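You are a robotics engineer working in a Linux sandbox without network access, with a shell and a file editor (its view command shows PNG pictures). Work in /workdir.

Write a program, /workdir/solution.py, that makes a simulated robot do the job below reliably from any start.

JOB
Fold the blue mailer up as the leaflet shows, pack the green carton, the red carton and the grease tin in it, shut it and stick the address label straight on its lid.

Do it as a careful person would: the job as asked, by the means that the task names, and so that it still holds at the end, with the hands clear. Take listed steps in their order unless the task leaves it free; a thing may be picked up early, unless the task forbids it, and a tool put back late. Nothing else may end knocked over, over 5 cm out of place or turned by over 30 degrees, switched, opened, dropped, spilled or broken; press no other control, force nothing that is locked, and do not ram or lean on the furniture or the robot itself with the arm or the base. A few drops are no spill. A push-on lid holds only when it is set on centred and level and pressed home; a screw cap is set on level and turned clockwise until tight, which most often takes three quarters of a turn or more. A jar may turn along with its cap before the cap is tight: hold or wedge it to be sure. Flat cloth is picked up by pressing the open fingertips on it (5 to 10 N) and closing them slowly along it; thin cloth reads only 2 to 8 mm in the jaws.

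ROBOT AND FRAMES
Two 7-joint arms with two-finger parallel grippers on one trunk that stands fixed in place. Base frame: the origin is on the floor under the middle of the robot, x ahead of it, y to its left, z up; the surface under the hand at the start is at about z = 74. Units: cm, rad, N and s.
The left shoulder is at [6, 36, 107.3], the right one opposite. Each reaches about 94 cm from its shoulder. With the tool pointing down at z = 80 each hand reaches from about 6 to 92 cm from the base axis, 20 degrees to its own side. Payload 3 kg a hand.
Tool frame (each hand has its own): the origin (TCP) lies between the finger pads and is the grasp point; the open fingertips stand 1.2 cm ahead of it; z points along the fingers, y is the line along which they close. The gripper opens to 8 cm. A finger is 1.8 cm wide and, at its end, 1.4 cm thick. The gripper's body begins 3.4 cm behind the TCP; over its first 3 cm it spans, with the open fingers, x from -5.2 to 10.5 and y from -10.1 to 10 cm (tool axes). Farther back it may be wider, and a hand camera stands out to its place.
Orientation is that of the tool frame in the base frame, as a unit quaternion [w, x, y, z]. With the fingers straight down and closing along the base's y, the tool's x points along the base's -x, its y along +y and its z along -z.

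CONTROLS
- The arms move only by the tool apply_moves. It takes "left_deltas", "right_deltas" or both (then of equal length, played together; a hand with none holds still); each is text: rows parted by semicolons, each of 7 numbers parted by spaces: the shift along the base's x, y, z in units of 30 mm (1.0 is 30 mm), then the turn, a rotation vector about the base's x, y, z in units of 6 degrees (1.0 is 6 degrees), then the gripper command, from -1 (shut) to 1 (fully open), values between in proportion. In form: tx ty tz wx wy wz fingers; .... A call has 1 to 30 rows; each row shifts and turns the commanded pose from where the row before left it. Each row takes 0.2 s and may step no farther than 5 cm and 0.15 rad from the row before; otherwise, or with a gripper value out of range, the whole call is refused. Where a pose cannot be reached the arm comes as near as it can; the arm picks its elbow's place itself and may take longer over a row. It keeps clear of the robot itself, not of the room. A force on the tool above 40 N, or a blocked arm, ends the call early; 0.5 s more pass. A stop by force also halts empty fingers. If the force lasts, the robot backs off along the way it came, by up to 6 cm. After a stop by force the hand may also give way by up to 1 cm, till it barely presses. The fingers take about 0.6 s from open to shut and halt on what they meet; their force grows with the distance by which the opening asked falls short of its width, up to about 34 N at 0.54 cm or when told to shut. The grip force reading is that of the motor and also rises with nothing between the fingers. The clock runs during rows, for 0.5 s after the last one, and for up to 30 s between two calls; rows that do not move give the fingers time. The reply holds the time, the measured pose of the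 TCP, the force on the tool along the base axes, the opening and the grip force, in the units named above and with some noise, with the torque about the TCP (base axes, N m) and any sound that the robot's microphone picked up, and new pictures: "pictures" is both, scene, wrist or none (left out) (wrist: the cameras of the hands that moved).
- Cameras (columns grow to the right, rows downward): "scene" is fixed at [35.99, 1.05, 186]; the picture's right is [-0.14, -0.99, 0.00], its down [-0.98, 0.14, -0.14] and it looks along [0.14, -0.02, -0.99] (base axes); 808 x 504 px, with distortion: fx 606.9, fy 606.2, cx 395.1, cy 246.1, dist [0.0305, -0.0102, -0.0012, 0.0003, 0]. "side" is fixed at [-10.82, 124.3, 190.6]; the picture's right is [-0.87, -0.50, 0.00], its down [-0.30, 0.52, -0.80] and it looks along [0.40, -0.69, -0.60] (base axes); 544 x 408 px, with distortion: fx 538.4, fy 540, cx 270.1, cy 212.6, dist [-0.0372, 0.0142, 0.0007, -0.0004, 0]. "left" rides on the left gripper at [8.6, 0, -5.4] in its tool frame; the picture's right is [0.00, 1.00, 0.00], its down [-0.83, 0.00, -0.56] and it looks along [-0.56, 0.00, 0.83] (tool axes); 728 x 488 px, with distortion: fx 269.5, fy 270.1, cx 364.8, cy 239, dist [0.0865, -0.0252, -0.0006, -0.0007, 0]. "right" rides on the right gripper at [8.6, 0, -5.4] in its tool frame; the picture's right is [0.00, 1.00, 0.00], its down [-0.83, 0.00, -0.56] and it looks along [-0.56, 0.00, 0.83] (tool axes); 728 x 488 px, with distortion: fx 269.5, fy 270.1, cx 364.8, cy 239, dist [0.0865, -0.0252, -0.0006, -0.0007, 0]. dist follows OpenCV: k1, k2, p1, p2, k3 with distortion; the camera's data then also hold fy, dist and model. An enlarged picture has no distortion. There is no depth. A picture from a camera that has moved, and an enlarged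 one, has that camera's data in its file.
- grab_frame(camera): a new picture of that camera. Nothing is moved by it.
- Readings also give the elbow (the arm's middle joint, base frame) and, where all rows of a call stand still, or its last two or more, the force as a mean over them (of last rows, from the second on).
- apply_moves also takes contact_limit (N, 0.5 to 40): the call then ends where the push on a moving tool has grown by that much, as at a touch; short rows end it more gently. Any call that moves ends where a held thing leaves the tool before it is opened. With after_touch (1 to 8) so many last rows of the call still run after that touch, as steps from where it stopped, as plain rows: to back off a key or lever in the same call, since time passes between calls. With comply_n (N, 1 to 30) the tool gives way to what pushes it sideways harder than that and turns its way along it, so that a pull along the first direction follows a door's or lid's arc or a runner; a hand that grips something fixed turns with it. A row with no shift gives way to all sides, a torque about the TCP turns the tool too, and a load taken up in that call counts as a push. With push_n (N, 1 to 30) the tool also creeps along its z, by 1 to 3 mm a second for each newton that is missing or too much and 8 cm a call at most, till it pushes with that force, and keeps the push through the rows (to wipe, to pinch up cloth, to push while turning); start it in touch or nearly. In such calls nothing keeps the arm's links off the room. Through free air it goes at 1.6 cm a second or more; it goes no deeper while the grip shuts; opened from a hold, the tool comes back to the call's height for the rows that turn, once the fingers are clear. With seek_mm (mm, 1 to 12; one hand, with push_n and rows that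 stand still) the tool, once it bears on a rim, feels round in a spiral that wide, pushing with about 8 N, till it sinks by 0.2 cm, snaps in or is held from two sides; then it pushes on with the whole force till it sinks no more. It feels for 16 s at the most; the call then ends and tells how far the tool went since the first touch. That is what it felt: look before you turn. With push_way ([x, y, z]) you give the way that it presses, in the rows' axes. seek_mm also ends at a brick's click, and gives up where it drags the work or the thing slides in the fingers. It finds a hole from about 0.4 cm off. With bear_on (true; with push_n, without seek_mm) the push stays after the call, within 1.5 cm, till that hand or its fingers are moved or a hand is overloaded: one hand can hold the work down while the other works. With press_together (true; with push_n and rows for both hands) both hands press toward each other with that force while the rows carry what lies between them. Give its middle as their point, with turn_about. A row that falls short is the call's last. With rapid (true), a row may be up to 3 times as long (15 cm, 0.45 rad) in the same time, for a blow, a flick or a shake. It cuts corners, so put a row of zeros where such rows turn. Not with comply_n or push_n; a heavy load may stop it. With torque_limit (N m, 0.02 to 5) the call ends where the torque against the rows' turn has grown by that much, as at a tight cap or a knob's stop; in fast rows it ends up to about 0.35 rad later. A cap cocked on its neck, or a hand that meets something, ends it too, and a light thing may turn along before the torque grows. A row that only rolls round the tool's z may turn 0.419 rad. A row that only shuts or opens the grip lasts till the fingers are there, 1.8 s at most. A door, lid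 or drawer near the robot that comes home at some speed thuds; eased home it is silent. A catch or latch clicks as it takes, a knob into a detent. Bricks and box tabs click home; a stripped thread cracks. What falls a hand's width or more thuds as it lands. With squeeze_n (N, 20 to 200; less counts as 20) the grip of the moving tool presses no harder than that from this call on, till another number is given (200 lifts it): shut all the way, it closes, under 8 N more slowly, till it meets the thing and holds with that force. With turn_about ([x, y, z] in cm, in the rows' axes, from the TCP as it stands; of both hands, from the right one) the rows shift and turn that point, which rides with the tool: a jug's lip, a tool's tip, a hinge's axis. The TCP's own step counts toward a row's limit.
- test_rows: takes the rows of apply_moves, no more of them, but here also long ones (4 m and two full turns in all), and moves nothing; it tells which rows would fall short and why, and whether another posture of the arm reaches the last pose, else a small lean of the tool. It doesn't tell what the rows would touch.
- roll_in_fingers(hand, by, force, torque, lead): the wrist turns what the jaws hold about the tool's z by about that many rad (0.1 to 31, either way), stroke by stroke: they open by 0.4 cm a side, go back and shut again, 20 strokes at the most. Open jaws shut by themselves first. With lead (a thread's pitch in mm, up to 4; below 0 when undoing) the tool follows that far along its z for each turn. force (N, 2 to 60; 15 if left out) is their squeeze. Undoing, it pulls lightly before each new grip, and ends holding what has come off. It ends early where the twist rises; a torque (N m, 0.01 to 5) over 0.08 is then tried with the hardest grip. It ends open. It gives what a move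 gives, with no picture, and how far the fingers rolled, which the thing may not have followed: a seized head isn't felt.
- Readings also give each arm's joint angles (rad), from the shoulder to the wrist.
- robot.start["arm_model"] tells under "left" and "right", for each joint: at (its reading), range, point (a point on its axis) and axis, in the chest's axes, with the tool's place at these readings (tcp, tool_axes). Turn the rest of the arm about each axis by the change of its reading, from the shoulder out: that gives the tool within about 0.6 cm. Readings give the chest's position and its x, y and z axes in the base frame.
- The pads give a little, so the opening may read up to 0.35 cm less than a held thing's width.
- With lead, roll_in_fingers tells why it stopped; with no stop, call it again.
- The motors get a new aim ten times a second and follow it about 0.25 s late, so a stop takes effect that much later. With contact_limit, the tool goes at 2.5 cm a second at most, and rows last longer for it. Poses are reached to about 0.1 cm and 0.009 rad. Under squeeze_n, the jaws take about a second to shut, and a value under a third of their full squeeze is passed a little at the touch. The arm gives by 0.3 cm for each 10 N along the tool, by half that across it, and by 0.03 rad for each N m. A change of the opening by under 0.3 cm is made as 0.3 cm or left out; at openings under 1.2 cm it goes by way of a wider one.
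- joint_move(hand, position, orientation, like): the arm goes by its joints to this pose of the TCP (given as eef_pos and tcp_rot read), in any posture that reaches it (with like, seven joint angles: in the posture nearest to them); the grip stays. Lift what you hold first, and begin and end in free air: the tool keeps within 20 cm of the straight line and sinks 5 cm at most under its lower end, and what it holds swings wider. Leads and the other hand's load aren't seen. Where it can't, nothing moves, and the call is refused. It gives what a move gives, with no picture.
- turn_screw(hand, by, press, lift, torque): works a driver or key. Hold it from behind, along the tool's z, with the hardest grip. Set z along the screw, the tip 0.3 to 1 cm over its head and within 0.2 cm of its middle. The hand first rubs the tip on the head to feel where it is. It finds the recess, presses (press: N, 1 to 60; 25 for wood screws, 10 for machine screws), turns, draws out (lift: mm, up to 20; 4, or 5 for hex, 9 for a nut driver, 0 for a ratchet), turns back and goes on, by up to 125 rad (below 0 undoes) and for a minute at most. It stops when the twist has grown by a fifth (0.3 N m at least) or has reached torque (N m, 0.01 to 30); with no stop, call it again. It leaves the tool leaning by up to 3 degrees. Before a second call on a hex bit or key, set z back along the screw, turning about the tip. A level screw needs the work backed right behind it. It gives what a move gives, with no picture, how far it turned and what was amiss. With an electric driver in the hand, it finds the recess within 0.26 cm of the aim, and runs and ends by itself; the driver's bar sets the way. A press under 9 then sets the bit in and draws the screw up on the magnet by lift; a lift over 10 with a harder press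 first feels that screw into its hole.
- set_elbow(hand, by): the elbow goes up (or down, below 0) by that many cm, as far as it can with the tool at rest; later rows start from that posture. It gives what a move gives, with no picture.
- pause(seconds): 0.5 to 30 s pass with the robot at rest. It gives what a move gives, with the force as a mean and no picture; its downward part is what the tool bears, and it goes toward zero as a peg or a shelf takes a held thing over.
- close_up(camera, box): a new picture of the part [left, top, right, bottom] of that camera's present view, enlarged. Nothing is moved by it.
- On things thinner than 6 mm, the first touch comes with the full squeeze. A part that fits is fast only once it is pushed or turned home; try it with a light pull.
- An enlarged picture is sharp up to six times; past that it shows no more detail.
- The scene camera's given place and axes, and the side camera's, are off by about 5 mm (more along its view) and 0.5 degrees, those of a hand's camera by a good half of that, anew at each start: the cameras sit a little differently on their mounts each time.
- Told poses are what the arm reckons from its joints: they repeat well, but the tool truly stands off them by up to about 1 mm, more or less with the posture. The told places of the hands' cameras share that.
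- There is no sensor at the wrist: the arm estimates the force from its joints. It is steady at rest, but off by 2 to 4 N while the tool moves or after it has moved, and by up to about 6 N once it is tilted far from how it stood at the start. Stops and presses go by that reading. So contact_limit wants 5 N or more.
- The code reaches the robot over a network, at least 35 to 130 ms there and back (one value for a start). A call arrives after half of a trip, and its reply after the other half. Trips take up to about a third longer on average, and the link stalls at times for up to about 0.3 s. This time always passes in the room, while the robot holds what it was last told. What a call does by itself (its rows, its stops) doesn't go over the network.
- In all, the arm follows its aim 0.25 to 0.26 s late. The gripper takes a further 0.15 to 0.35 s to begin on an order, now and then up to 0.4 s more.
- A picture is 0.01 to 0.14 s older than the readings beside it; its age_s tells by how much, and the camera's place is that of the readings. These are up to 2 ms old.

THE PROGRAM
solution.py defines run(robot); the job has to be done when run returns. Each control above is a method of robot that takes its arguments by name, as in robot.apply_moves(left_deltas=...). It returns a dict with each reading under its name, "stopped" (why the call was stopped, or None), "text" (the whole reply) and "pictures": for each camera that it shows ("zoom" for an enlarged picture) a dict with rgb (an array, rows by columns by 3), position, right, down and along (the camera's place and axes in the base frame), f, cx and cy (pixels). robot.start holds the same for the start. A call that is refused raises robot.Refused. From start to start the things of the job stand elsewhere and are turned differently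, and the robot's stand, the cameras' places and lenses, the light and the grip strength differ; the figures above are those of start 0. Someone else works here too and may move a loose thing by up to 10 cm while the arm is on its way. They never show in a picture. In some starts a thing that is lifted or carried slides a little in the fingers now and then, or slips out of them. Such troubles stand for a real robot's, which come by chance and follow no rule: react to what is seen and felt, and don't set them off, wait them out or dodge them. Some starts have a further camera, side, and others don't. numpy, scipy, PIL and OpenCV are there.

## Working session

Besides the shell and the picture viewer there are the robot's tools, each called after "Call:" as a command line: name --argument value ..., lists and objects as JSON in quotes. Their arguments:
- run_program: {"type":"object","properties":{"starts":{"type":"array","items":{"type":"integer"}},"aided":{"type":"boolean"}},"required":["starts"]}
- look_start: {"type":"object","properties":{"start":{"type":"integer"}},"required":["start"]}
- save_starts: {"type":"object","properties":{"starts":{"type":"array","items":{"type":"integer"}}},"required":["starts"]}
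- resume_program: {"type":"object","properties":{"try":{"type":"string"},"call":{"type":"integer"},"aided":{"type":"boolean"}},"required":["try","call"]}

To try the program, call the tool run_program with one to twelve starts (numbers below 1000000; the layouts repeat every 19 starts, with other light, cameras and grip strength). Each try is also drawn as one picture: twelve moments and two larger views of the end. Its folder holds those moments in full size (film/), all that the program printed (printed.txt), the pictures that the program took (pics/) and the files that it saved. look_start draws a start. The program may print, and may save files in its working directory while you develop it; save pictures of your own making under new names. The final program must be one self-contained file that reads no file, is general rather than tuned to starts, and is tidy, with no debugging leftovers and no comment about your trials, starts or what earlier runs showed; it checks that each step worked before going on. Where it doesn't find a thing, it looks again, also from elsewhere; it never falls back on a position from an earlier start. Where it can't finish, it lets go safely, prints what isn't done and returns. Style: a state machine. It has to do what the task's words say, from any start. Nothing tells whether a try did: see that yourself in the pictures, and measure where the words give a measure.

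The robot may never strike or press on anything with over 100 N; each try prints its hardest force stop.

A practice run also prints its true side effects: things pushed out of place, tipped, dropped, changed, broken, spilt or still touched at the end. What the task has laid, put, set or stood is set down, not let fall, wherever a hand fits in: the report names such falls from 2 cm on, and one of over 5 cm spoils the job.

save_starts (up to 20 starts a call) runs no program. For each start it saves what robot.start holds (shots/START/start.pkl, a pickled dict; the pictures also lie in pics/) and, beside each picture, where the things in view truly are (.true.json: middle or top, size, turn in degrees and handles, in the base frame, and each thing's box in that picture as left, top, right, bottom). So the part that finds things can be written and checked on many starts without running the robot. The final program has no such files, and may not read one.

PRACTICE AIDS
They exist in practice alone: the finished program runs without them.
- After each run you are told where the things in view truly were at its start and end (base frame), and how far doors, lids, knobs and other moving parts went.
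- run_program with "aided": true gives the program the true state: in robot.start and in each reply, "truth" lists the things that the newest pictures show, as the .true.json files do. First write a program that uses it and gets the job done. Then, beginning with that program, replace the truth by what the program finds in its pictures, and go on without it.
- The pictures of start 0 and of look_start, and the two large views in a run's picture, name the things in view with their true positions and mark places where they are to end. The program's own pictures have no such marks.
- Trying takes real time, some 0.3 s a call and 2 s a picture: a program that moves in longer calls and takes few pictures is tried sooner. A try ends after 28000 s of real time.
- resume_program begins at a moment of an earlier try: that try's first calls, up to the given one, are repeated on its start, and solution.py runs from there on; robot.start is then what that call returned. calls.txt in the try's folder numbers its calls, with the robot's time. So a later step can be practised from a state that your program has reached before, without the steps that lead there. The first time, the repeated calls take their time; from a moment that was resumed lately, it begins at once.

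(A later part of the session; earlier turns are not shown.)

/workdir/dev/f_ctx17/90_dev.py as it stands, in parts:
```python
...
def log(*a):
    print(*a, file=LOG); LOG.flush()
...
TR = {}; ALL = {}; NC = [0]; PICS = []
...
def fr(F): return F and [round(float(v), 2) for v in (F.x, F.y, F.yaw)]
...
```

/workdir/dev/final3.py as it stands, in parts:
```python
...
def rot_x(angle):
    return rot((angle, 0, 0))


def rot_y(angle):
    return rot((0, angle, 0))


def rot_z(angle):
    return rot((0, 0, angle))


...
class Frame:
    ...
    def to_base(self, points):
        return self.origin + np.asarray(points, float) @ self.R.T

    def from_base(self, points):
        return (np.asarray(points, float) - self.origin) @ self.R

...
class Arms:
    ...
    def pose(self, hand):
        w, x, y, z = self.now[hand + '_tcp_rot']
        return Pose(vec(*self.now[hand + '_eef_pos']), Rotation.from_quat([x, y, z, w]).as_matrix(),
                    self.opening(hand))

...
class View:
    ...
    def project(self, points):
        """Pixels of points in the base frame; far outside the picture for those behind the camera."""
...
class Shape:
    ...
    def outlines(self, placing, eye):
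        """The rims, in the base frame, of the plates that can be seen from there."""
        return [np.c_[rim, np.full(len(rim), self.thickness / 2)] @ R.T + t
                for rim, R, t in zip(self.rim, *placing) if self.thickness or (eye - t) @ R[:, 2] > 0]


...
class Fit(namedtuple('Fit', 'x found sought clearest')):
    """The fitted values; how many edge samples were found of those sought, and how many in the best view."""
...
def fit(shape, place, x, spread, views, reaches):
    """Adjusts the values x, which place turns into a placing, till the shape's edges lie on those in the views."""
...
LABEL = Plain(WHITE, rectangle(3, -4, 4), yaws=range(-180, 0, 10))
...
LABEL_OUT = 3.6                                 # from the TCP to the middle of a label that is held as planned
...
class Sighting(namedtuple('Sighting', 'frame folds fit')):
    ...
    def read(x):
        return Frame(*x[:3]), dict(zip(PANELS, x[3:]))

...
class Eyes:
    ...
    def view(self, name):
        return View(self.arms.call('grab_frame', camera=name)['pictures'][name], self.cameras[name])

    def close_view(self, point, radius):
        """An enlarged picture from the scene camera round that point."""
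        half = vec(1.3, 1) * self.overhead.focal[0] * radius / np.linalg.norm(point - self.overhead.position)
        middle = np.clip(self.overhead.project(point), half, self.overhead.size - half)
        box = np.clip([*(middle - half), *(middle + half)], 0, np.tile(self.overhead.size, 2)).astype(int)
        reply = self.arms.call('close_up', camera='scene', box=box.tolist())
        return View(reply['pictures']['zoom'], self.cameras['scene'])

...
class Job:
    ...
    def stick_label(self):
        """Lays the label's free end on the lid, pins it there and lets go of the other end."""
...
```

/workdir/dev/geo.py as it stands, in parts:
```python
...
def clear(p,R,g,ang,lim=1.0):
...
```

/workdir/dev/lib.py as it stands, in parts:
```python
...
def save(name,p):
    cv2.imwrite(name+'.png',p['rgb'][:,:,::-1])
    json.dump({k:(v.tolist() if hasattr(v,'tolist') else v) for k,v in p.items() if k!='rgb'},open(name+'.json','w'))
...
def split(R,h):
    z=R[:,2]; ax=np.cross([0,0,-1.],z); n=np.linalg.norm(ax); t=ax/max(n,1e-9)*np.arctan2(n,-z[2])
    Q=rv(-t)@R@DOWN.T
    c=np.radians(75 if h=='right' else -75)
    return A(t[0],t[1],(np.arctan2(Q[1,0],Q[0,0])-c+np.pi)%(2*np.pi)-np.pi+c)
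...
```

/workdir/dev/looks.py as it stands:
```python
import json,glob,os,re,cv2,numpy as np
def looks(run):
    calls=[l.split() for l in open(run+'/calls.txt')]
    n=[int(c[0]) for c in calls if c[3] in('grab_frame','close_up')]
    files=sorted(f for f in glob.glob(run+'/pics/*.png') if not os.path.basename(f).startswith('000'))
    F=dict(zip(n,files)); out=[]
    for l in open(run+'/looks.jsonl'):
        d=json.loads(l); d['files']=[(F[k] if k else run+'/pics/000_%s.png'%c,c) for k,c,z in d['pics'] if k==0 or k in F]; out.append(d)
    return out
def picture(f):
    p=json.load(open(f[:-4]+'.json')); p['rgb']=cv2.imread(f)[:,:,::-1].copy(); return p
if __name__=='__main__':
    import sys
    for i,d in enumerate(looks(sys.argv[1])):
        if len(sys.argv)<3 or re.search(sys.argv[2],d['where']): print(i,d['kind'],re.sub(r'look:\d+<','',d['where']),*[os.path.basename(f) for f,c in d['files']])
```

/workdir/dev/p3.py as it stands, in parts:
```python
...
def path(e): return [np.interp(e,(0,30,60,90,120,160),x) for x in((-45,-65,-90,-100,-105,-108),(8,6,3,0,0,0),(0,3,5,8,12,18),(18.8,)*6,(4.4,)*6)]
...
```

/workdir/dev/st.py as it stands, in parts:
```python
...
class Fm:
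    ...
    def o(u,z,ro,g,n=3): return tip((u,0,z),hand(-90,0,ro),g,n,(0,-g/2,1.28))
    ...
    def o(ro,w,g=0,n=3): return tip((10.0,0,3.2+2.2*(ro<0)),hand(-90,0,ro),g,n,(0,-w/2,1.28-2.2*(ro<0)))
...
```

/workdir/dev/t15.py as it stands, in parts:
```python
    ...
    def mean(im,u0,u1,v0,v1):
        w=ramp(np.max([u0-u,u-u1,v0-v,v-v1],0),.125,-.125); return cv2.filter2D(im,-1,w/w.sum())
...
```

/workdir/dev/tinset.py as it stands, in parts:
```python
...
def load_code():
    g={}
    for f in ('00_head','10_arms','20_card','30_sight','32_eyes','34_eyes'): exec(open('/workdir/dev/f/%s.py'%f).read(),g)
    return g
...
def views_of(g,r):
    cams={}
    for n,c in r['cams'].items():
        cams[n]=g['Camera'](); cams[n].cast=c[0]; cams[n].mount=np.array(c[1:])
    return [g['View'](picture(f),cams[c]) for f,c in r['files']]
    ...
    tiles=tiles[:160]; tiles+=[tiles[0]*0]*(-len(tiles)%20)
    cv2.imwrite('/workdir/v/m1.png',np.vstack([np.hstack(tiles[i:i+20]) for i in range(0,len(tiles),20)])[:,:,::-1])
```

```bash
cd /workdir && sed -n 1,40p dev/tinset.py | cut -c1-200; grep -l '"kind": "held"' runs/*/looks.jsonl | wc -l; for r in $(grep -l '"kind": "held"' runs/*/looks.jsonl); do d=$(dirname $r); echo $d $(grep -h "HELD" $d/log.txt | tail -1 | cut -c1-90) $(grep -h STUCK $d/log.txt | tail -1); done | tail -45
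```

```text
import sys,pickle; sys.path.insert(0,'/workdir/dev')
from looks import *
def load_code():
    g={}
    for f in ('00_head','10_arms','20_card','30_sight','32_eyes','34_eyes'): exec(open('/workdir/dev/f/%s.py'%f).read(),g)
    return g
def records(name):
    out=[]
    for run in sorted(glob.glob('/workdir/runs/*')):
        if not os.path.exists(run+'/looks.jsonl') or not os.path.exists(run+'/log.txt'): continue
        cal=[l for l in open(run+'/log.txt') if l.startswith('CAL')]
        if not cal: continue
        cal=cal[0][4:]; i=cal.index('} [')+1; cams=json.loads(cal[:i]); B=json.loads(cal[i:])
        try: L=looks(run)
        except Exception as e: continue
        seen=set()
        for d in L:
            if d['kind']=='find' and d['name']==name and name in d['truth'] and len(d['files'])>1:
                t=d['truth'][name]; f=d['files']
                whole='zoom' not in f[0][0]
                if not whole:
                    k=max(i for i,(x,c) in enumerate(f) if c=='scene'); f=f[k:]
                key=(tuple(t['centre']),len(f),tuple(np.round(json.load(open(f[min(1,len(f)-1)][0][:-4]+'.json'))['position'])))
                if key in seen: continue
                seen.add(key)
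                out.append(dict(run=os.path.basename(run),files=f,cams=cams,B=B,t=t,near=d['near'],whole=whole,truth=d['truth']))
    return out
def views_of(g,r):
    cams={}
    for n,c in r['cams'].items():
        cams[n]=g['Camera'](); cams[n].cast=c[0]; cams[n].mount=np.array(c[1:])
    return [g['View'](picture(f),cams[c]) for f,c in r['files']]
if __name__=='__main__':
    for n in ('grease tin','green carton','red carton','address label'):
        R=records(n); print(n,len(R),len({r['run'] for r in R})); pickle.dump(R,open('/workdir/dev/set_%s.pkl'%n.split()[0],'wb'))
    g=load_code(); R=pickle.load(open('/workdir/dev/set_grease.pkl','rb')); tiles=[]
    for r in R[::2]:
        c=np.array(r['t']['centre'])+(0,0,.8); P=g['around']((0,0,0),4,.1)@g['rot_z'](r['t']['yaw']).T+c
        for v in views_of(g,r)[:2]:
            tiles.append(g['sample'](v.rgb,v.project(P))[::-1].astype('uint8'))
41
runs/090_start19 HELD (array([ 2.09, -0.88, 13.2 ]), -90.0, 40)
runs/091_start19 HELD (array([ 2. , -0.5, 12.9]), -89.0, 40)
runs/092_start21 HELD (array([ 2.06, -1.32, 13.5 ]), -91.0, 40)
runs/092_start25 HELD (array([ 2. , -1.37, 13.6 ]), -89.0, 39)
runs/095_start22 HELD (array([ 1.95, -0.95, 13.3 ]), -90.0, 40)
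runs/095_start27 HELD (array([ 2. , -0.71, 13.2 ]), -90.0, 40)
runs/096_start23 HELD [ 0. -0.39 0. ] [-0.17 0. 0.42] (array([0.14, 0.27, 3.28]), -89.0, 40) STUCK [ 1.72 -0.54 7.05 0.08]
runs/096_start24 HELD [0. 0.09 0. ] [ 0. 0. -0.91] (array([-0.09, 0.26, 4.53]), -91.0, 46) STUCK [ 1.97 -0.67 6.99 0.35]
runs/096_start28 HELD [0. 0.24 0. ] [0.03 0. 0.22] (array([-0.15, 0.29, 3.25]), -91.0, 44) STUCK [ 2.02 -0.64 7.03 0.13]
runs/096_start29 HELD [0. 0.01 0. ] [ 0.02 0. -0.53] (array([-0.04, 0.26, 4.11]), -91.0, 39) STUCK [ 2.04 -0.6 7.01 0.17]
runs/096_start31 HELD [ 0. -0.11 0. ] [-0.26 0. -0.4 ] (array([0.05, 0.24, 4.16]), -93.0, 40) STUCK [ 1.65 -0.35 7.13 0.32]
runs/099_start20 HELD [35.19 0.03 0.44] (array([0.01, 0.19, 4.08]), -90.0, 40) STUCK [ 2.05 -0.05 7.07 0.47]
runs/100_start20 HELD [11.83 0.08 -0.36] (array([-0.03, 0.3 , 3.26]), -91.0, 40)
runs/103_start20 HELD [35. 0. 0. 5.] (array([0.06, 0.21, 3.23]), -90.0, 53) STUCK [ 2.33 -0.13 7.07 0.16]
runs/104_start29 HELD [0.61 0.03 0.34 4.23] (array([0.04, 0.24, 4.11]), -91.0, 40) STUCK [2.08 0.17 7.04 0.19]
runs/104_start32 HELD [0.33 0.09 0.63 3.63] (array([0.12, 0.26, 4.11]), -90.0, 40) STUCK [1.98 0.09 7.07 0.01]
runs/104_start33 HELD [1.24 0.12 0.39 3.77] (array([0.11, 0.26, 4.11]), -90.0, 39) STUCK [1.96 0.29 7.11 0.39]
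runs/104_start34 HELD [-0.12 0.09 -0.25 3.58] (array([0.05, 0.27, 3.35]), -89.0, 40) STUCK [ 1.93 0.11 7.08 -0.21]
runs/105_start22 HELD [-0.33 0.3 0.31 3.99] (array([0.19, 0.27, 4.06]), -90.0, 39) STUCK [ 1.83 0.15 7.04 -0.12]
runs/105_start25 HELD [0.79 0.16 0.78 4.33] (array([0.16, 0.18, 4.47]), -87.0, 40) STUCK [1.93 0.21 7.08 0.74]
runs/105_start35 HELD [ 0.58 -0.03 0.44 3.95] (array([-0. , 0.29, 4.04]), -91.0, 40) STUCK [2.15 0.2 7.08 0.47]
runs/105_start36 HELD [ 0.49 -0.21 -0.47 3.15] (array([-0.11, 0.12, 3.22]), -90.0, 40) STUCK [2.2 0.22 7.04 0.16]
runs/105_start37 HELD [ 1.06 0.05 -0.24 3.54] (array([0.06, 0.28, 3.43]), -90.0, 40) STUCK [1.92 0.16 7.1 0.95]
runs/110_start19 HELD [1.66 0.21 0.05 4.17] (array([0.17, 0.31, 3.78]), -90.0, 41) STUCK [1.85 0.23 7.1 1.03]
runs/110_start20 HELD [35.32 -0. -0.03 3.88] (array([-0.01, 0.15, 3.67]), -93.0, 54) STUCK [2.26 0.29 7.11 0. ]
runs/110_start21 HELD [-0.1 0.07 -0.65 3.89] (array([-0.03, 0.22, 2.98]), -88.0, 40) STUCK [ 1.96 0.12 7.04 -0.29]
runs/110_start25 HELD [ 0.78 0.12 -0.06 3.56] (array([0.04, 0.18, 3.73]), -86.0, 40) STUCK [2.01 0.24 7.11 0.59]
runs/110_start26 HELD [1.82 0.14 0.04 4.53] (array([0.13, 0.33, 3.71]), -89.0, 40) STUCK [1.97 0.1 7.07 1.14]
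runs/110_start30 HELD [-0.45 0.15 -0.05 3.55] (array([0.25, 0.34, 3.6 ]), -89.0, 40) STUCK [ 2.19 0.08 7.05 -0.6 ]
runs/110_start35 HELD [0.36 0.11 0.05 3.69] (array([0.06, 0.29, 3.69]), -92.0, 40) STUCK [2.06 0.24 7.04 0.28]
runs/120_start41 HELD [ 0.25 0.11 -0.07 4.05] (array([0.09, 0.24, 3.57]), -90.0, 39) STUCK [ 1.88 0.3 6.97 -0.36]
runs/120_start43 HELD [ 0.82 0.28 -0.08 4.26] (array([0.23, 0.28, 3.61]), -90.0, 40) STUCK [1.89 0.23 7.03 0.19]
runs/120_start47 HELD [ 0.51 0.04 -0.1 4.06] (array([0.08, 0.29, 3.55]), -89.0, 44) STUCK [2.01 0.11 7.09 0.22]
runs/120_start48 HELD [-0.29 -0.14 0.18 4.04] (array([-0.14, 0.29, 3.88]), -91.0, 40) STUCK [2.09 0.23 7.08 0.55]
runs/120_start50 HELD [ 0.37 0.05 -0.23 3.76] (array([0.04, 0.23, 3.48]), -90.0, 40) STUCK [2.13 0.27 7.03 0.38]
runs/120_start51 HELD [-0. -0.17 -0.1 3.79] (array([-0.07, 0.33, 3.48]), -88.0, 40) STUCK [ 2.14 0.21 7.04 -0.38]
runs/120_start52 HELD [0.45 0.24 0.01 4.33] (array([0.26, 0.21, 3.76]), -90.0, 40) STUCK [ 1.94 0.17 7.06 -0.86]
runs/120_start53 HELD [-0.03 0.02 -0.19 3.63] (array([0.03, 0.17, 3.54]), -89.0, 40) STUCK [ 1.95 0.37 7.1 -0.13]
runs/120_start56 HELD [ 0.56 0.04 -0.61 4.23] (array([0.03, 0.31, 2.95]), -89.0, 40) STUCK [2.02 0.1 7.05 0.33]
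runs/131_start80 HELD [ 3.29 0.14 -0. 3.93] (array([0.08, 0.18, 3.74]), -88.0, 40) STUCK [1.97 0.15 7.09 4.05]
runs/131_start82 HELD [-1.51 -0.07 -0.92 3.55] (array([0.04, 0.23, 2.69]), -88.0, 40) STUCK [ 2.01 0.25 7.04 -0.24]
```

```bash
cd /workdir && sed -n 1,135p dev/f/60_job.py; sed -n 66,112p dev/f/34_eyes.py; cat dev/looks.py | head -30
```

```text
# ---------------------------------------------------------------- the job

SWING = (((7, 118, 4), (12, 118, 9), (18, 118, 15), (26, 118, 23)),      # lid, tuck flap, the hand's tilt
         ((35, 117, 28), (43, 116, 24), (50, 115, 19), (58, 114, 14)),
         ((63, 113, 10), (68, 111, 6), (72, 109, 3)))
SHUT = {'lid': 91.0, 'tuck': 88.5}
LABEL_IN_JAWS = (0.012, 0.3)                    # the least and the most opening

# Where a state that was cut short is taken up again.
RESUME = {'back_wall': 'square_up', 'smooth_label': 'take_label', 'inspect': 'take_label'}
PATIENCE = 15           # how often a state may be entered with no part of the job getting done

# For each of the goods: its place on the floor, how far off its middle and how deep it is gripped.
Slot = namedtuple('Slot', 'u v off_centre depth')
SLOTS = {'green carton': Slot(2.9, 0.65, 0.95, 0.85),
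         'red carton': Slot(-2.9, 0.65, 0.95, 0.85),
         'grease tin': Slot(0.0, -0.3, 0.0, 1.2)}

Stuck = namedtuple('Stuck', 'x y z turn')


def locked(end):
    """The folds of a finished end of the mailer."""
    return {end + ' outer': 89.6, end + ' top': 92.5, end + ' inner': 87.0,
            end + ' front ear': 89.5, end + ' back ear': 89.5, 'front': 89.5, 'back': 89.5}


class Job:
    """The state machine. A state checks whether its step is done, does it if not, and names the next state."""

    def __init__(self, robot):
        self.arms = Arms(robot)
        self.eyes = Eyes(self.arms)
        self.mailer = self.bench = self.interrupted = None
        self.folds, self.hoped = dict(FLAT), {}
        self.places = {}                # where each of the goods was last seen or laid
        self.side = -1                  # the end whose wall is next
        self.squeezes = 0               # how often that wall has been pressed home
        self.lean = 0.0                 # of the hand that holds one of the goods or the label
        self.visits = Counter()
        self.to_do = ['fold the mailer', *(f'pack the {name}' for name in SLOTS), 'shut the lid', 'stick the label']

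    def run(self):
        state = 'survey'
        while state != 'done' and self.visits[state] < PATIENCE:
            self.visits[state] += 1
            try:
                state = getattr(self, state)()
            except Trouble as trouble:
                print(f'{state}: {trouble}')
                self.visits[state] += 2 * isinstance(trouble, Blocked)
                if state != 'recover':
                    self.interrupted = RESUME.get(state, state)
                state = 'recover'

    # -------- moving and looking

    def go(self, frame, work=None, aid=None, **options):
        paths = {}
        for hand, path in ((frame.work, work), (frame.aid, aid)):
            if path is not None:
                paths[hand] = [frame.place(pose) for pose in ([path] if isinstance(path, Pose) else path)]
        self.arms.move(paths, **options)

    def expect(self, *loose, **hoped):
        """Notes which folds the step may change, and the angles that it works toward."""
        self.hoped = dict(hoped, **{name: self.folds[name] for name in loose})

    def look(self, *free):
        """Measures the mailer's place and the named folds anew, with the hands where they are."""
        self.mailer, self.folds = self.eyes.find_mailer(self.mailer, [self.folds], free, parked=False)

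    def stand_back(self, in_doubt=False):
        """Parks the hands and sees what the step has done."""
        self.arms.park()
        guesses = [dict(self.folds, **self.hoped)] + [self.folds] * in_doubt
        self.mailer, self.folds = self.eyes.find_mailer(self.mailer, guesses, tuple(self.hoped), parked=True)
        self.folds['floor'] *= self.folds['floor'] > 6

    def approach(self, side, work=None, aid=None):
        """Brings the hands to their hovers, makes sure that the mailer is still there, and gives its frame."""
        before = self.mailer
        self.go(before.facing(side), work, aid, **FAST)
        self.look()
        if self.mailer.offset_from(before) > 1.0:
            raise Trouble('the mailer has been moved')
        return self.mailer.facing(side)

    def is_at_mailer(self, point):
        return (np.abs(self.mailer.from_base(point)[:2]) < (9, HALF_DEPTH)).all()

    def tick_off(self, part):
        if part in self.to_do:
            self.to_do.remove(part)
            self.visits.clear()

    # -------- holding the mailer by its front wall

    def hold_card(self, hand, name='mailer'):
        self.arms.confirm_hold(hand, name, 0.12, 0.8)

    def take_front_wall(self, side, u, lean):
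        grip, floor = wall_grip(self.folds['front'], u, lean), self.folds['floor']
        frame = self.approach(side, aid=self.round_the_lid(grip) + [tipped(grip.shifted(0, -1, 9, jaws=4), floor)])
        self.go(frame, aid=[tipped(pose, floor) for pose in (
            grip.shifted(0, -0.4, 3, jaws=4), grip.shifted(0, -0.4, jaws=4, rows=3), grip.using(4), grip.using(0, 5))])
        self.hold_card(frame.aid)
        return frame, grip

    def leave_front_wall(self, frame, grip):
        self.go(frame, aid=grip.using(3.5))
        clear = grip.shifted(*(-3 * grip.R[:, 2]), jaws=3.5, rows=3)
        self.go(frame, aid=[clear.shifted(0, -0.5), grip.shifted(-2, -2, 9, jaws=3.5)] + self.round_the_lid(grip))

    def round_the_lid(self, grip):
        return [grip.shifted(-10, -5, 15, jaws=4)] if self.folds['back'] > 60 else []

    def anchor(self, side):
        """Takes the front wall of the finished box, coming in front of the wings; also gives the way back."""
        grip = wall_grip(89.5, -5, 0, 4.8)
        way = [grip.shifted(*shift, jaws=3.4) for shift in ((-12, -7, 15), (0, -5, 7), (0, -0.5, 4.4))]
        frame = self.approach(side, aid=way[:2])
        self.go(frame, aid=[way[2], grip.shifted(dv=-0.5, jaws=3.4, rows=4), grip.using(3.4, 2), grip.using(0, 5)])
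        self.hold_card(frame.aid)
        return frame, grip, [grip.using(3.4, 4)] + [grip.shifted(*shift, jaws=3.4) for shift in (
            (0, -0.8, 0), (0, -0.8, 4.4), (0, -7, 6), (-12, -7, 15))]

    def carry(self, frame, grip, goal, lift):
        """Takes the mailer by its front wall to the goal, its back edge trailing on the table."""
        self.go(frame, aid=grip.shifted(dz=lift, rows=4))
        self.folds['floor'] = 0.0
        try:
            self.go(goal, aid=grip.shifted(dz=lift), step=2, turn=3.4)
        finally:
            self.mailer = frame_held(self.arms.pose(frame.aid), frame.place(grip), frame)
        starts = [(search_mailer(evidence, points, best.frame, folds, views[0].position), folds) for folds in guesses]
        starts = [start for start in starts if start[0].offset_from(best.frame) > 1.2]
        scanned = scan_folds(views, best.frame, best.folds, free)
        if best.frame.offset_from(frame) > 1 or any(abs(scanned[name] - best.folds[name]) > 8 for name in free):
            starts.append((best.frame, scanned))
        before, best = best, best_of(starts, best)
        if best is before:
            break
    return best


def table_edge(views):
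    """The x at which the wood begins."""
    points = grid(12, 56, -36, 36, TABLE, 0.2)
    wood = np.array([view.plan(WOOD, points) for view in views])
    steps = np.nansum(wood[..., 4:] - wood[..., :-4], axis=(0, 1))
    return points[0, 2 + steps.argmax(), 0]


def rear_and_board(views, mailer, edge):
    """The x of the leaflet's foot and the order board's frame, from where no view has bare wood."""
    x, y = TABLE_GRID[..., 0], TABLE_GRID[..., 1]
    blank = silhouette([(rim - TABLE_GRID[0, 0, :2]) / 0.5 for rim in shadow(mailer, FLAT, OVERHEAD)], x.shape)
    taken = np.uint8((merged(views, WOOD, TABLE_GRID) < 0.5) & (blank == 0) & (x > edge))
    taken = cv2.morphologyEx(taken, cv2.MORPH_OPEN, np.ones((5, 5), np.uint8))
    rear = x[(taken > 0) & (x > edge + 35) & (y > -15) & (y < 18)].min(initial=x.max())
    board, score = search(taken * (x < rear), TABLE_GRID, lambda yaw: [turned(BOARD, yaw)], range(0, 180, 4), 1.5)
    if score < 0.4:
        raise Trouble('the order board is not seen')
    return rear, Frame(*board)


class Eyes:
    """Takes the pictures and finds the things in them."""

    def __init__(self, arms):
        self.arms = arms
        self.cameras = {name: Camera() for name in ('scene',) + HANDS}
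        self.overhead = self.table = None

    def view(self, name):
        return View(self.arms.call('grab_frame', camera=name)['pictures'][name], self.cameras[name])

    def close_view(self, point, radius):
        """An enlarged picture from the scene camera round that point."""
        half = vec(1.3, 1) * self.overhead.focal[0] * radius / np.linalg.norm(point - self.overhead.position)
        middle = np.clip(self.overhead.project(point), half, self.overhead.size - half)
import json,glob,os,re,cv2,numpy as np
def looks(run):
    calls=[l.split() for l in open(run+'/calls.txt')]
    n=[int(c[0]) for c in calls if c[3] in('grab_frame','close_up')]
    files=sorted(f for f in glob.glob(run+'/pics/*.png') if not os.path.basename(f).startswith('000'))
    F=dict(zip(n,files)); out=[]
    for l in open(run+'/looks.jsonl'):
        d=json.loads(l); d['files']=[(F[k] if k else run+'/pics/000_%s.png'%c,c) for k,c,z in d['pics'] if k==0 or k in F]; out.append(d)
    return out
def picture(f):
    p=json.load(open(f[:-4]+'.json')); p['rgb']=cv2.imread(f)[:,:,::-1].copy(); return p
if __name__=='__main__':
    import sys
    for i,d in enumerate(looks(sys.argv[1])):
        if len(sys.argv)<3 or re.search(sys.argv[2],d['where']): print(i,d['kind'],re.sub(r'look:\d+<','',d['where']),*[os.path.basename(f) for f,c in d['files']])
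```

```bash
cd /workdir && cat > dev/t40.py <<'E'
import sys; sys.path.insert(0,'/workdir/dev')
from tinset import *
g=load_code(); globals().update(g)
def cases():
    out=[]
    for run in sorted(glob.glob('/workdir/runs/*')):
        if not os.path.exists(run+'/looks.jsonl') or int(os.path.basename(run)[:3])<104: continue
        txt=open(run+'/log.txt').read()
        cal=[l for l in txt.split('\n') if l.startswith('CAL')]
        if not cal or 'STUCK' not in txt: continue
        cal=cal[0][4:]; i=cal.index('} [')+1; cams=json.loads(cal[:i])
        L=looks(run)
        for k,d in enumerate(L):
            if d['kind']=='held':
                f=d['files'][0][0]; fs=sorted(glob.glob(run+'/pics/*.png')); j=fs.index(f)
                used=float(re.findall(r'HELD \[\s*(\S+)',txt)[-1]); stuck=float(re.findall(r'STUCK \[(.*)\]',txt)[-1].split()[3])
                out.append(dict(run=os.path.basename(run),files=[(fs[j-3],'scene'),(f,'left')],right=fs[j-1],cams=cams,p=np.array(d['p']),R=np.array(d['R']),true=used-stuck,used=used))
    c=[o for o in out if o['run']=='131_start82'][0]
    def camT(f):
        P=picture(f); return np.array(P['position']),np.array([P['right'],P['down'],P['along']]).T
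    p0,A0=camT(c['right']); P='/workdir/runs/130_start82/pics/'; p1,A1=camT(P+'391_right.png'); Q=A1@A0.T
    out.append(dict(c,run='130_start82',files=[(P+'389_zoom.png','scene'),(P+'393_left.png','left')],p=p1+Q@(c['p']-p0),R=Q@c['R'],true=18,used=0))
    return out
if __name__=='__main__':
    tiles=[]
    for c in cases():
        V=views_of(g,c); pl=35.*(c['true']>25)
        def place(x):
            lean, aside, out, droop, sag = x
            R = c['R'] @ rot_y(lean)
            return (R @ rot_x(90 - droop))[None], (c['p'] + R @ (aside, sag, LABEL_OUT + out))[None]
        row=[]
        for views in ([V[1]],[V[0]],V):
            b=max((fit(LABEL, place, (pl + turn, 0, out, 5, 0.3), (12, 1, 1, 4, 0.15), views,(1.2, 0.7, 0.4, 0.25, 0.15)) for out in (0, 1.2) for turn in (0, -18, 18)), key=Fit.merit)
            row.append('%5.1f %5.2f %5.2f (%3d/%3d)'%(b.x[0]-c['true'],b.x[1],b.x[2],b.found,b.sought))
        print(c['run'],'%5.1f'%c['true'],*row,sep=' | ')
        for v in V:
            im=v.rgb.astype('uint8')[:,:,::-1].copy(); px=v.project(LABEL.outlines(place(b.x),v.position)[0]); m=px.mean(0); s=np.ptp(px,axis=0).max()*.9
            M=np.array([[100/s,0,100-m[0]*100/s],[0,100/s,100-m[1]*100/s]]); im=cv2.warpAffine(im,M,(200,200))
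            for q in (px[::3]@M[:,:2].T+M[:,2]): cv2.circle(im,(int(q[0]),int(q[1])),1,(0,0,255),-1)
            cv2.putText(im,c['run'],(2,12),0,.4,(0,255,255)); tiles.append(im)
    tiles=tiles[-32:]
    cv2.imwrite('/workdir/v/m1.png',np.vstack([np.hstack(tiles[i:i+8]) for i in range(0,32,8)]))
E
python3 dev/t40.py
```

```text
104_start29 |   0.4 |   0.2  0.03  0.34 ( 69/112) |   0.1  0.02  0.53 ( 91/112) |   0.2  0.03  0.41 (159/224)
104_start32 |   0.3 |   0.0  0.09  0.63 ( 65/112) |   0.2  0.04  0.73 ( 90/112) |   0.2  0.06  0.66 (153/224)
104_start33 |   0.8 |   0.4  0.12  0.39 ( 70/112) |   0.1  0.02  0.33 ( 77/112) |   0.4  0.04  0.36 (147/224)
104_start34 |   0.1 |  -0.3  0.09 -0.25 ( 64/112) |   3.2 -0.75  2.67 ( 43/112) |   0.3  0.03 -0.28 ( 99/224)
105_start22 |  -0.2 |  -0.1  0.30  0.31 ( 80/112) |  -0.3  0.21  0.30 ( 70/112) |  -0.4  0.27  0.32 (148/224)
105_start25 |   0.1 |   0.7  0.16  0.78 ( 72/112) |   0.2  0.21  1.08 ( 72/112) |   0.3  0.19  0.88 (144/224)
105_start35 |   0.1 |   0.5 -0.03  0.44 ( 72/112) |  -0.2  0.02  0.37 ( 74/112) |  -0.1  0.02  0.39 (146/224)
105_start36 |   0.3 |   0.2 -0.21 -0.47 ( 75/112) |  -0.5 -0.20 -0.33 ( 74/112) |  -0.1 -0.22 -0.43 (150/224)
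105_start37 |   0.1 |   0.9  0.05 -0.24 ( 72/112) |   0.1  0.10  0.12 ( 55/112) |   0.8  0.07 -0.21 (127/224)
110_start19 |   0.6 |   1.0  0.21  0.05 ( 73/112) |   0.1  0.16  0.07 ( 89/112) |   0.6  0.16  0.05 (159/224)
110_start20 |  35.3 |  -0.0 -0.00 -0.03 ( 75/112) | -24.4 -0.33 -1.14 ( 29/110) |   0.2 -0.04 -0.01 ( 92/222)
110_start21 |   0.2 |  -0.3  0.07 -0.65 ( 72/112) |   0.1 -0.06 -0.23 ( 66/112) |   0.0 -0.02 -0.60 (138/224)
110_start25 |   0.2 |   0.6  0.12 -0.06 ( 68/112) |  -0.3  0.17  0.66 ( 70/112) |  -0.1  0.16  0.12 (136/224)
110_start26 |   0.7 |   1.1  0.14  0.04 ( 70/112) |   0.4  0.19 -0.02 ( 62/112) |   0.6  0.18  0.03 (133/224)
110_start30 |   0.1 |  -0.6  0.15 -0.05 ( 63/112) |  -1.2 -1.14  0.59 ( 43/112) |  -0.2  0.13 -0.03 (105/224)
110_start35 |   0.1 |   0.3  0.11  0.05 ( 68/112) |  -0.4  0.18  0.03 ( 72/112) |  -0.4  0.18  0.02 (140/224)
120_start41 |   0.6 |  -0.4  0.11 -0.07 ( 76/112) |  -0.1  0.14  0.31 ( 60/112) |  -0.2  0.12 -0.09 (124/224)
120_start43 |   0.6 |   0.2  0.28 -0.08 ( 65/112) |   0.0  0.23  0.12 ( 93/112) |   0.1  0.24  0.02 (157/224)
120_start47 |   0.3 |   0.2  0.04 -0.10 ( 72/112) |  -0.2  0.10  0.13 ( 42/112) |  -0.2  0.08 -0.05 (113/224)
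120_start48 |  -0.8 |   0.6 -0.14  0.18 ( 75/112) |  -0.3 -0.00  0.35 ( 90/112) |  -0.4 -0.01  0.24 (162/224)
120_start50 |  -0.0 |   0.4  0.05 -0.23 ( 66/112) |  -0.0  0.10  0.02 ( 75/112) |  -0.0  0.10 -0.17 (137/224)
120_start51 |   0.4 |  -0.4 -0.17 -0.10 ( 67/112) |   0.7 -0.77  0.25 ( 36/112) |  -0.6 -0.12 -0.08 ( 97/224)
120_start52 |   1.3 |  -0.9  0.24  0.01 ( 62/112) |  -0.9  0.16  0.17 ( 67/112) |  -0.2  0.13  0.07 (133/224)
120_start53 |   0.1 |  -0.1  0.02 -0.19 ( 76/112) |  -0.4  0.12 -0.05 ( 79/112) |  -0.4  0.06 -0.14 (155/224)
120_start56 |   0.2 |   0.3  0.04 -0.61 ( 64/112) |  -0.3  0.13 -0.55 ( 49/112) |  -0.3  0.12 -0.65 (110/224)
131_start80 |  -0.8 |   4.0  0.14  0.00 ( 65/112) |   6.6 -0.37  1.39 ( 52/112) |   3.4  0.14  0.06 (107/224)
131_start82 |  -1.3 |   1.3  0.00  0.00 (  0/  0) |   1.3  0.00  0.00 (  0/  0) |   1.3  0.00  0.00 (  0/  0)Traceback (most recent call last):
  File "/workdir/dev/t40.py", line 38, in <module>
    im=v.rgb.astype('uint8')[:,:,::-1].copy(); px=v.project(LABEL.outlines(place(b.x),v.position)[0]); m=px.mean(0); s=np.ptp(px,axis=0).max()*.9
                                                            ~~~~~~~~~~~~~~~~~~~~~~~~~~~~~~~~~~~~~^^^
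IndexError: list index out of range
```

```bash
cd /workdir && python3 - <<'E'
s=open('dev/t40.py').read()
s=s.replace("f=d['files'][0][0]; fs=sorted(glob.glob(run+'/pics/*.png')); j=fs.index(f)","fs=sorted(glob.glob(run+'/pics/*.png')); j=max(j for j in range(3,len(fs)) if fs[j].endswith('left.png') and fs[j-1].endswith('right.png')); f=fs[j]")
open('dev/t40.py','w').write(s)
E
python3 dev/t40.py | tail -3
```

```text
131_start80 |  -0.8 |   4.0  0.14  0.00 ( 65/112) |   6.6 -0.37  1.39 ( 52/112) |   3.4  0.14  0.06 (107/224)
131_start82 |  -1.3 |  -0.2 -0.07 -0.92 ( 66/112) |  -0.3 -0.05 -0.87 ( 73/112) |  -0.2 -0.07 -0.92 (138/224)
130_start82 |  18.0 |   3.7  0.26  0.20 ( 56/112) |   4.0  0.07  0.33 ( 77/112) |   4.1  0.08  0.26 (133/224)
```

View /workdir/v/m1.png

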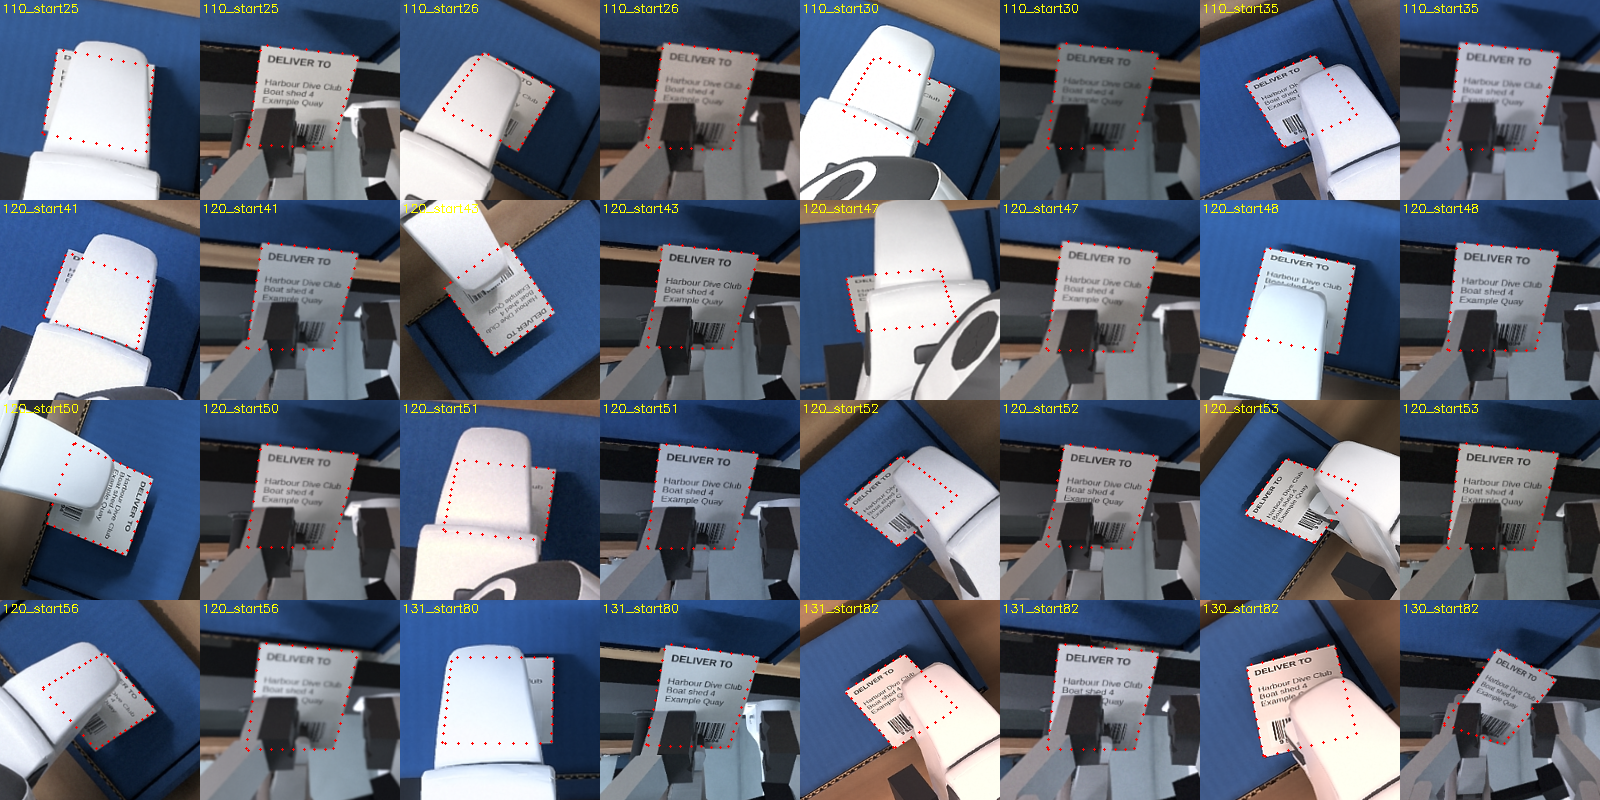

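```bash
cd /workdir && cat > dev/t41.py <<'E'
from t40 import *
tiles=[]
for c in cases():
    V=views_of(g,c); pl=35.*(c['true']>25)
    def place(x):
        lean, aside, out, droop, sag, twist = x
        R = c['R'] @ rot_y(lean)
        return (R @ rot_z(twist) @ rot_x(90 - droop))[None], (c['p'] + R @ (aside, sag, LABEL_OUT + out))[None]
    row=[]
    for tw,views in ((.01,[V[1]]),(4,[V[1]]),(4,V)):
        b=max((fit(LABEL, place, (pl + turn, 0, out, 5, 0.3,0), (12, 1, 1, 4, 0.15,tw), views,(1.2, 0.7, 0.4, 0.25, 0.15)) for out in (0, 1.2) for turn in (0, -18, 18)), key=Fit.merit)
        row.append('%5.1f %5.1f (%3d)'%(b.x[0]-c['true'],b.x[5],b.found))
    if c['run'][:3] in('110','131','130'): print(c['run'],'%5.1f'%c['true'],*row,sep=' | ')
    if c['run']=='131_start80':
        for v in V:
            im=v.rgb.astype('uint8')[:,:,::-1].copy(); px=v.project(LABEL.outlines(place(b.x),v.position)[0]); m=px.mean(0); s=np.ptp(px,axis=0).max()*.75
            M=np.array([[350/s,0,350-m[0]*350/s],[0,350/s,350-m[1]*350/s]]); im=cv2.warpAffine(im,M,(700,700),flags=cv2.INTER_CUBIC)
            for x,col in ((b.x,(0,0,255)),(b.x*(0,1,1,1,1,0),(0,255,0))):
              for q in (v.project(LABEL.outlines(place(x),v.position)[0])@M[:,:2].T+M[:,2]): cv2.circle(im,(int(q[0]),int(q[1])),1,col,-1)
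            tiles.append(im)
cv2.imwrite('/workdir/v/m1.png',np.hstack(tiles))
E
cd dev && python3 t41.py
```

```text
110_start19 |   0.6 |   1.0  -0.0 ( 73) |   0.8  -0.6 ( 73) |   0.6  -0.6 (164)
110_start20 |  35.3 |  -0.0  -0.0 ( 75) |  -0.8  -1.3 ( 74) |   0.2   0.0 ( 92)
110_start21 |   0.2 |  -0.3  -0.0 ( 72) |  -0.1  -0.3 ( 71) |   0.1  -0.6 (137)
110_start25 |   0.2 |   0.6  -0.0 ( 68) |   0.3  -0.7 ( 67) |  -0.1  -0.3 (137)
110_start26 |   0.7 |   1.1  -0.0 ( 70) |   0.9  -0.8 ( 70) |   0.6  -0.4 (132)
110_start30 |   0.1 |  -0.6  -0.0 ( 63) |  -0.5  -1.0 ( 62) |  -0.4  -0.6 (104)
110_start35 |   0.1 |   0.3  -0.0 ( 68) |  -0.4  -1.3 ( 67) |  -0.5  -0.8 (139)
131_start80 |  -0.8 |   4.0   0.0 ( 65) |   4.1   0.1 ( 65) |   3.2  -0.7 (107)
131_start82 |  -1.3 |  -0.2  -0.0 ( 66) |  -0.2  -0.7 ( 64) |  -0.2  -0.6 (139)
130_start82 |  18.0 |   3.7  -0.0 ( 56) |   3.4  -1.2 ( 55) |   4.1  -0.1 (133)
```

View /workdir/v/m1.png

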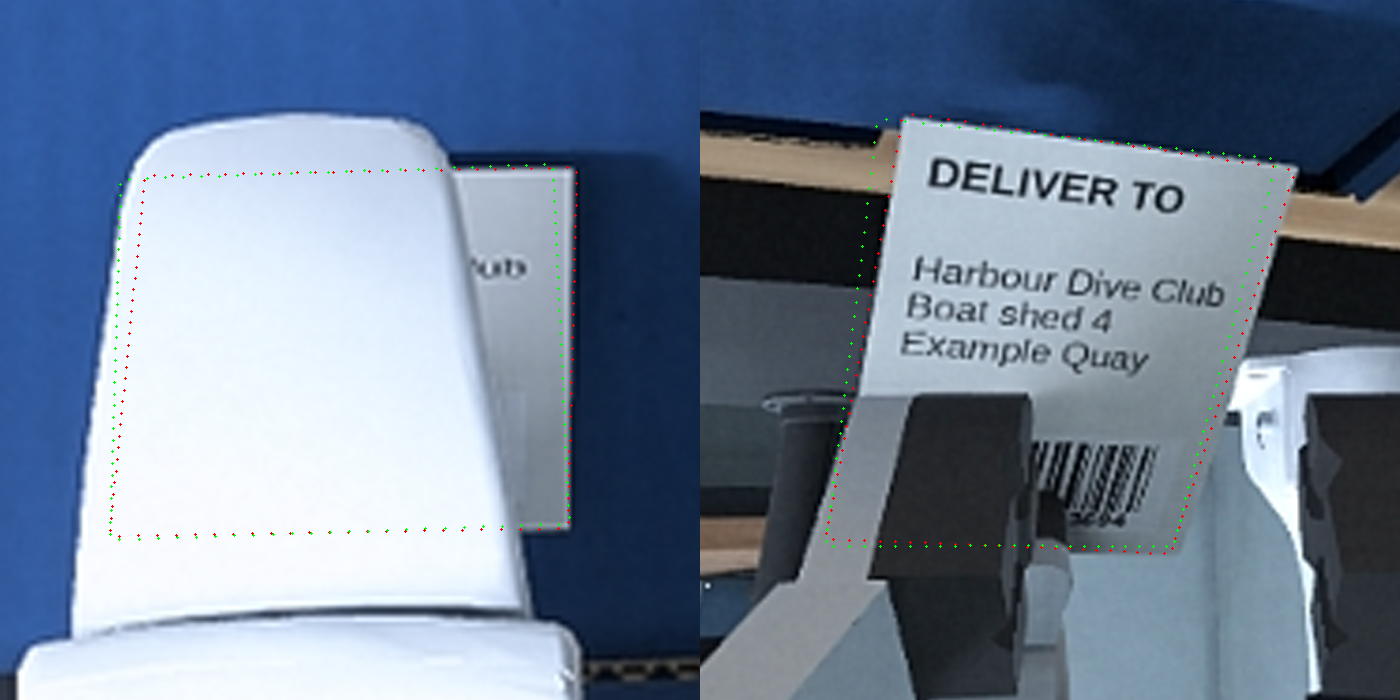

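```bash
cd /workdir && cat > dev/c_lab2.py <<'E'
def custom(self):
    go = self.go
    from PIL import Image
    n=[0]
    def traced(frame, *a, **k):
        go(frame, *a, **k)
        TR.clear(); v = self.eyes.close_view(self.mailer.to_base((2,0,7)), 9); Image.fromarray(v.rgb.astype('uint8')).save(f's{n[0]}.png')
        v = self.eyes.view('left'); Image.fromarray(v.rgb.astype('uint8')).save(f'l{n[0]}.png'); n[0]+=1
        t = TR.get('address label'); P = self.arms.pose('right')
        log('   label', n[0]-1, t and (np.round(self.mailer.from_base(t['centre']), 2), t['yaw'], t['tilt'], np.round((t['centre'] - P.p) @ P.R, 2)), fr(self.mailer))
    self.go = traced
    self.stick_label()
E
python3 dev/res.py runs/131_start80 344 dev/c_lab2.py
```

```text
stick_label 344 [57.39, 0.16, -86.65]
```

Call:
resume_program --try "runs/131_start80" --call 344 --aided true

```text
start 80: the program ran to its end; ended at 732 s after 42 calls; force stops 0; side effects: none; picture: runs/133_start80/film.png
truly, at the start (base frame, cm): blue mailer middle [41.6, -3.1, 74.1], turned -74.0 degrees; green carton middle [48.9, 30.4, 75.6], turned 96.0 degrees; blue mailer inside top [42.0, -3.0, 74.3], turned -74.0 degrees; red carton middle [56.7, 31.3, 75.6], turned 96.0 degrees; grease tin middle [64.2, 32.1, 75.6], turned 96.0 degrees; address label middle [45.9, -39.7, 81.5], turned -90.0 degrees; blue mailer right back ear middle [53.6, -12.1, 74.1], turned to 0.0 degrees (shut 90.0, open 0.0); order board middle [56.9, 31.3, 74.4], turned 96.0 degrees; blue mailer right outer wall middle [45.4, -15.8, 74.1], turned to -0.0 degrees (shut 90.0, open 0.0); blue mailer right lid wing middle [62.1, -8.8, 74.1], turned to 0.0 degrees (shut 90.0, open 0.0); blue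 mailer right wall top middle [46.5, -19.5, 74.1], turned to 0.0 degrees (shut 90.0, open 0.0); blue mailer right inner wall middle [47.5, -23.0, 74.1], turned to 0.0 degrees (shut 90.0, open 0.0); blue mailer back wall middle [50.4, -0.5, 74.1], turned to -0.0 degrees (shut 90.0, open 0.0); blue mailer lid middle [59.0, 2.0, 74.1], turned to -0.0 degrees (shut 90.0, open 0.0); blue mailer right front ear middle [36.4, -17.1, 74.1], turned to -0.0 degrees (shut 90.0, open 0.0); blue mailer left lid wing middle [55.8, 12.8, 74.1], turned to 0.0 degrees (shut 90.0, open 0.0)
truly, at the end (base frame, cm): blue mailer middle [57.8, 0.1, 74.1], turned -86.0 degrees; green carton middle [58.6, -2.7, 75.1], turned -177.0 degrees; blue mailer inside top [58.2, 0.1, 74.3], turned -86.0 degrees; red carton middle [58.2, 3.2, 75.1], turned -175.0 degrees; grease tin middle [57.4, 0.1, 76.7], turned -81.0 degrees; address label middle [58.1, -1.7, 81.0], turned -86.0 degrees; label feeder middle [50.2, -39.7, 77.7], turned -90.0 degrees; order board middle [56.9, 31.3, 74.4], turned 96.0 degrees; orange towel middle [64.7, 51.0, 75.9], its own corners [[61.8, 46.2, 74.3], [56.1, 54.6, 74.3], [59.7, 55.9, 78.0], [77.1, 42.6, 74.3]], 36% lying open; blue mailer left wall top middle [57.2, 9.6, 81.1], turned to 89.0 degrees (shut 90.0, open 0.0); blue mailer right wall top middle [58.4, -9.4, 81.0], turned to 92.0 degrees (shut 90.0, open 0.0); teal swim shirt middle [68.7, -62.9, 77.2], its own corners (two of the hem, then the upper outer ends) [[76.6, -62.4, 74.1], [69.4, -63.3, 74.1], [63.8, -53.1, 74.1], [74.2, -70.6, 74.1]], the middle of its top edge [60.3, -60.7, 74.5], 21% lying open; blue mailer left outer wall middle [57.1, 9.9, 77.6], turned to 89.6 degrees (shut 90.0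, open 0.0); blue mailer right outer wall middle [58.4, -9.7, 77.6], turned to 89.6 degrees (shut 90.0, open 0.0); blue mailer left back ear middle [60.2, 9.8, 77.4], turned to 89.5 degrees (shut 90.0, open 0.0); blue mailer left lid wing middle [57.4, 8.6, 78.3], turned to 93.4 degrees (shut 90.0, open 0.0)
truly, parts that move: blue mailer right back ear turns from 90 (shut) to 0 (open) degrees: 0 at the start, -1.2 to 145.9 on the way, 89.5 at the end; blue mailer right outer wall turns from 90 (shut) to 0 (open) degrees: -0 at the start, -0 to 90.4 on the way, 89.6 at the end; blue mailer right lid wing turns from 90 (shut) to 0 (open) degrees: 0 at the start, 0 to 158.4 on the way, 91.4 at the end; blue mailer right wall top turns from 90 (shut) to 0 (open) degrees: 0 at the start, 0 to 98.7 on the way, 92 at the end; blue mailer right inner wall turns from 90 (shut) to 0 (open) degrees: 0 at the start, 0 to 106.1 on the way, 87.4 at the end; blue mailer back wall turns from 90 (shut) to 0 (open) degrees: -0 at the start, -0 to 91.1 on the way, 90.9 at the end; blue mailer lid turns from 90 (shut) to 0 (open) degrees: -0 at the start, -2.4 to 91.5 on the way, 91.5 at the end; blue mailer right front ear turns from 90 (shut) to 0 (open) degrees: -0 at the start, -27.9 to 134.6 on the way, 89.5 at the end
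Not done: stick the label
```

```bash
cd /workdir && cut -c1-170 runs/133_start80/log.txt | grep -v "^STATE\|^CAL" | head -34
```

```text
== stick_label call 1
#2 t=695 approach:1413 | r e0.08 F1,0,0 o0.02 el1,-5 
   label 0 (array([ 2.23, -2.22, 11.9 ]), -88.0, 40, array([0.27, 0.22, 3.69])) [57.39, 0.16, -86.65]
      LOOK approach:1414<stick_label:1921 [57.65, 0.13, -86.23] d=0.33 s=0.80 ERR=0.09 | 
#8 t=700 stick_label:1922 | l e0.13 F0,-1,0 o2.44 el31,22 
   label 1 (array([ 2.28, -2.4 , 11.8 ]), -88.0, 40, array([0.37, 0.25, 3.82])) [57.65, 0.13, -86.23]
      HELD [1.48 0.33 0.04 3.72] (array([0.27, 0.25, 3.83]), -88.0, 40)
#12 t=702 stick_label:1925 | l e0.09 F0,-2,-1 o2.44 el31,21 
   label 2 (array([ 2.27, -2.5 , 11.8 ]), -88.0, 40, array([0.35, 0.31, 3.75])) [57.65, 0.13, -86.23]
#15 t=705 approach:1413 | r e0.11 F-1,1,1 o0.04 el5,-4 
   label 3 (array([ 1.8 ,  1.03, 10.8 ]), -86.0, 40, array([0.31, 0.23, 3.73])) [57.65, 0.13, -86.23]
      LOOK approach:1414<stick_label:1926 [57.53, 0.11, -86.14] d=0.14 s=0.53 ERR=0.23 | 
#21 t=708 stick_label:1927 | r e0.15 F1,1,-1 o0.04 el4,-3 
   label 4 (array([1.78, 0.86, 9.2 ]), -86.0, 29, array([ 0.29, -0.38,  3.71])) [57.53, 0.11, -86.14]
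#24 t=712 stick_label:1929 | r e0.13 F0,2,1 o0.04 el4,-3 
   label 5 (array([1.76, 0.66, 8.3 ]), -86.0, 13, array([ 0.29, -1.25,  3.41])) [57.53, 0.11, -86.14]
#27 t=715 stick_label:1930 | l e0.36 F-3,-1,7 o2.42 el31,21 
   label 6 (array([1.76, 0.66, 8.2 ]), -86.0, 17, array([ 0.26, -1.15,  3.45])) [57.53, 0.11, -86.14]
#30 t=720 stick_label:1931 | r e0.10 F1,2,-1 o1.54 el0,-4 
   label 7 (array([1.85, 0.45, 7.1 ]), -86.0, 2, array([ 0.45, -1.58,  7.33])) [57.53, 0.11, -86.14]
#33 t=724 stick_label:1932 | l e0.07 F0,-3,-1 o2.44 el29,22 | r e0.13 F0,1,0 o1.54 el13,-32 
   label 8 (array([1.85, 0.45, 7.  ]), -86.0, 2, array([-13.9 ,  -6.51,  16.46])) [57.53, 0.11, -86.14]
#36 t=728 stand_back:1405 | l e0.03 F2,-2,0 o2.44 el12,37 | r e0.12 F2,2,0 o1.54 el11,-42 
#37 t=730 joint_move | r e0.05 F1,2,-1 o1.54 el12,-37 
   straighten right [ 1.16 -0.2  -1.26  2.13  0.21  1.12 -1.76] [-0.01 -0.06 -0.15  2.12  0.41  1.17 -1.91]
      LOOK stand_back:1407<stick_label:1934 [57.75, 0.08, -86.18] d=0.23 s=0.90 ERR=0.03 | 
#41 t=732 withdraw:1997 | l e0.08 F0,-2,1 o2.44 el12,37 | r e0.05 F1,0,0 o1.54 el12,-37 
```

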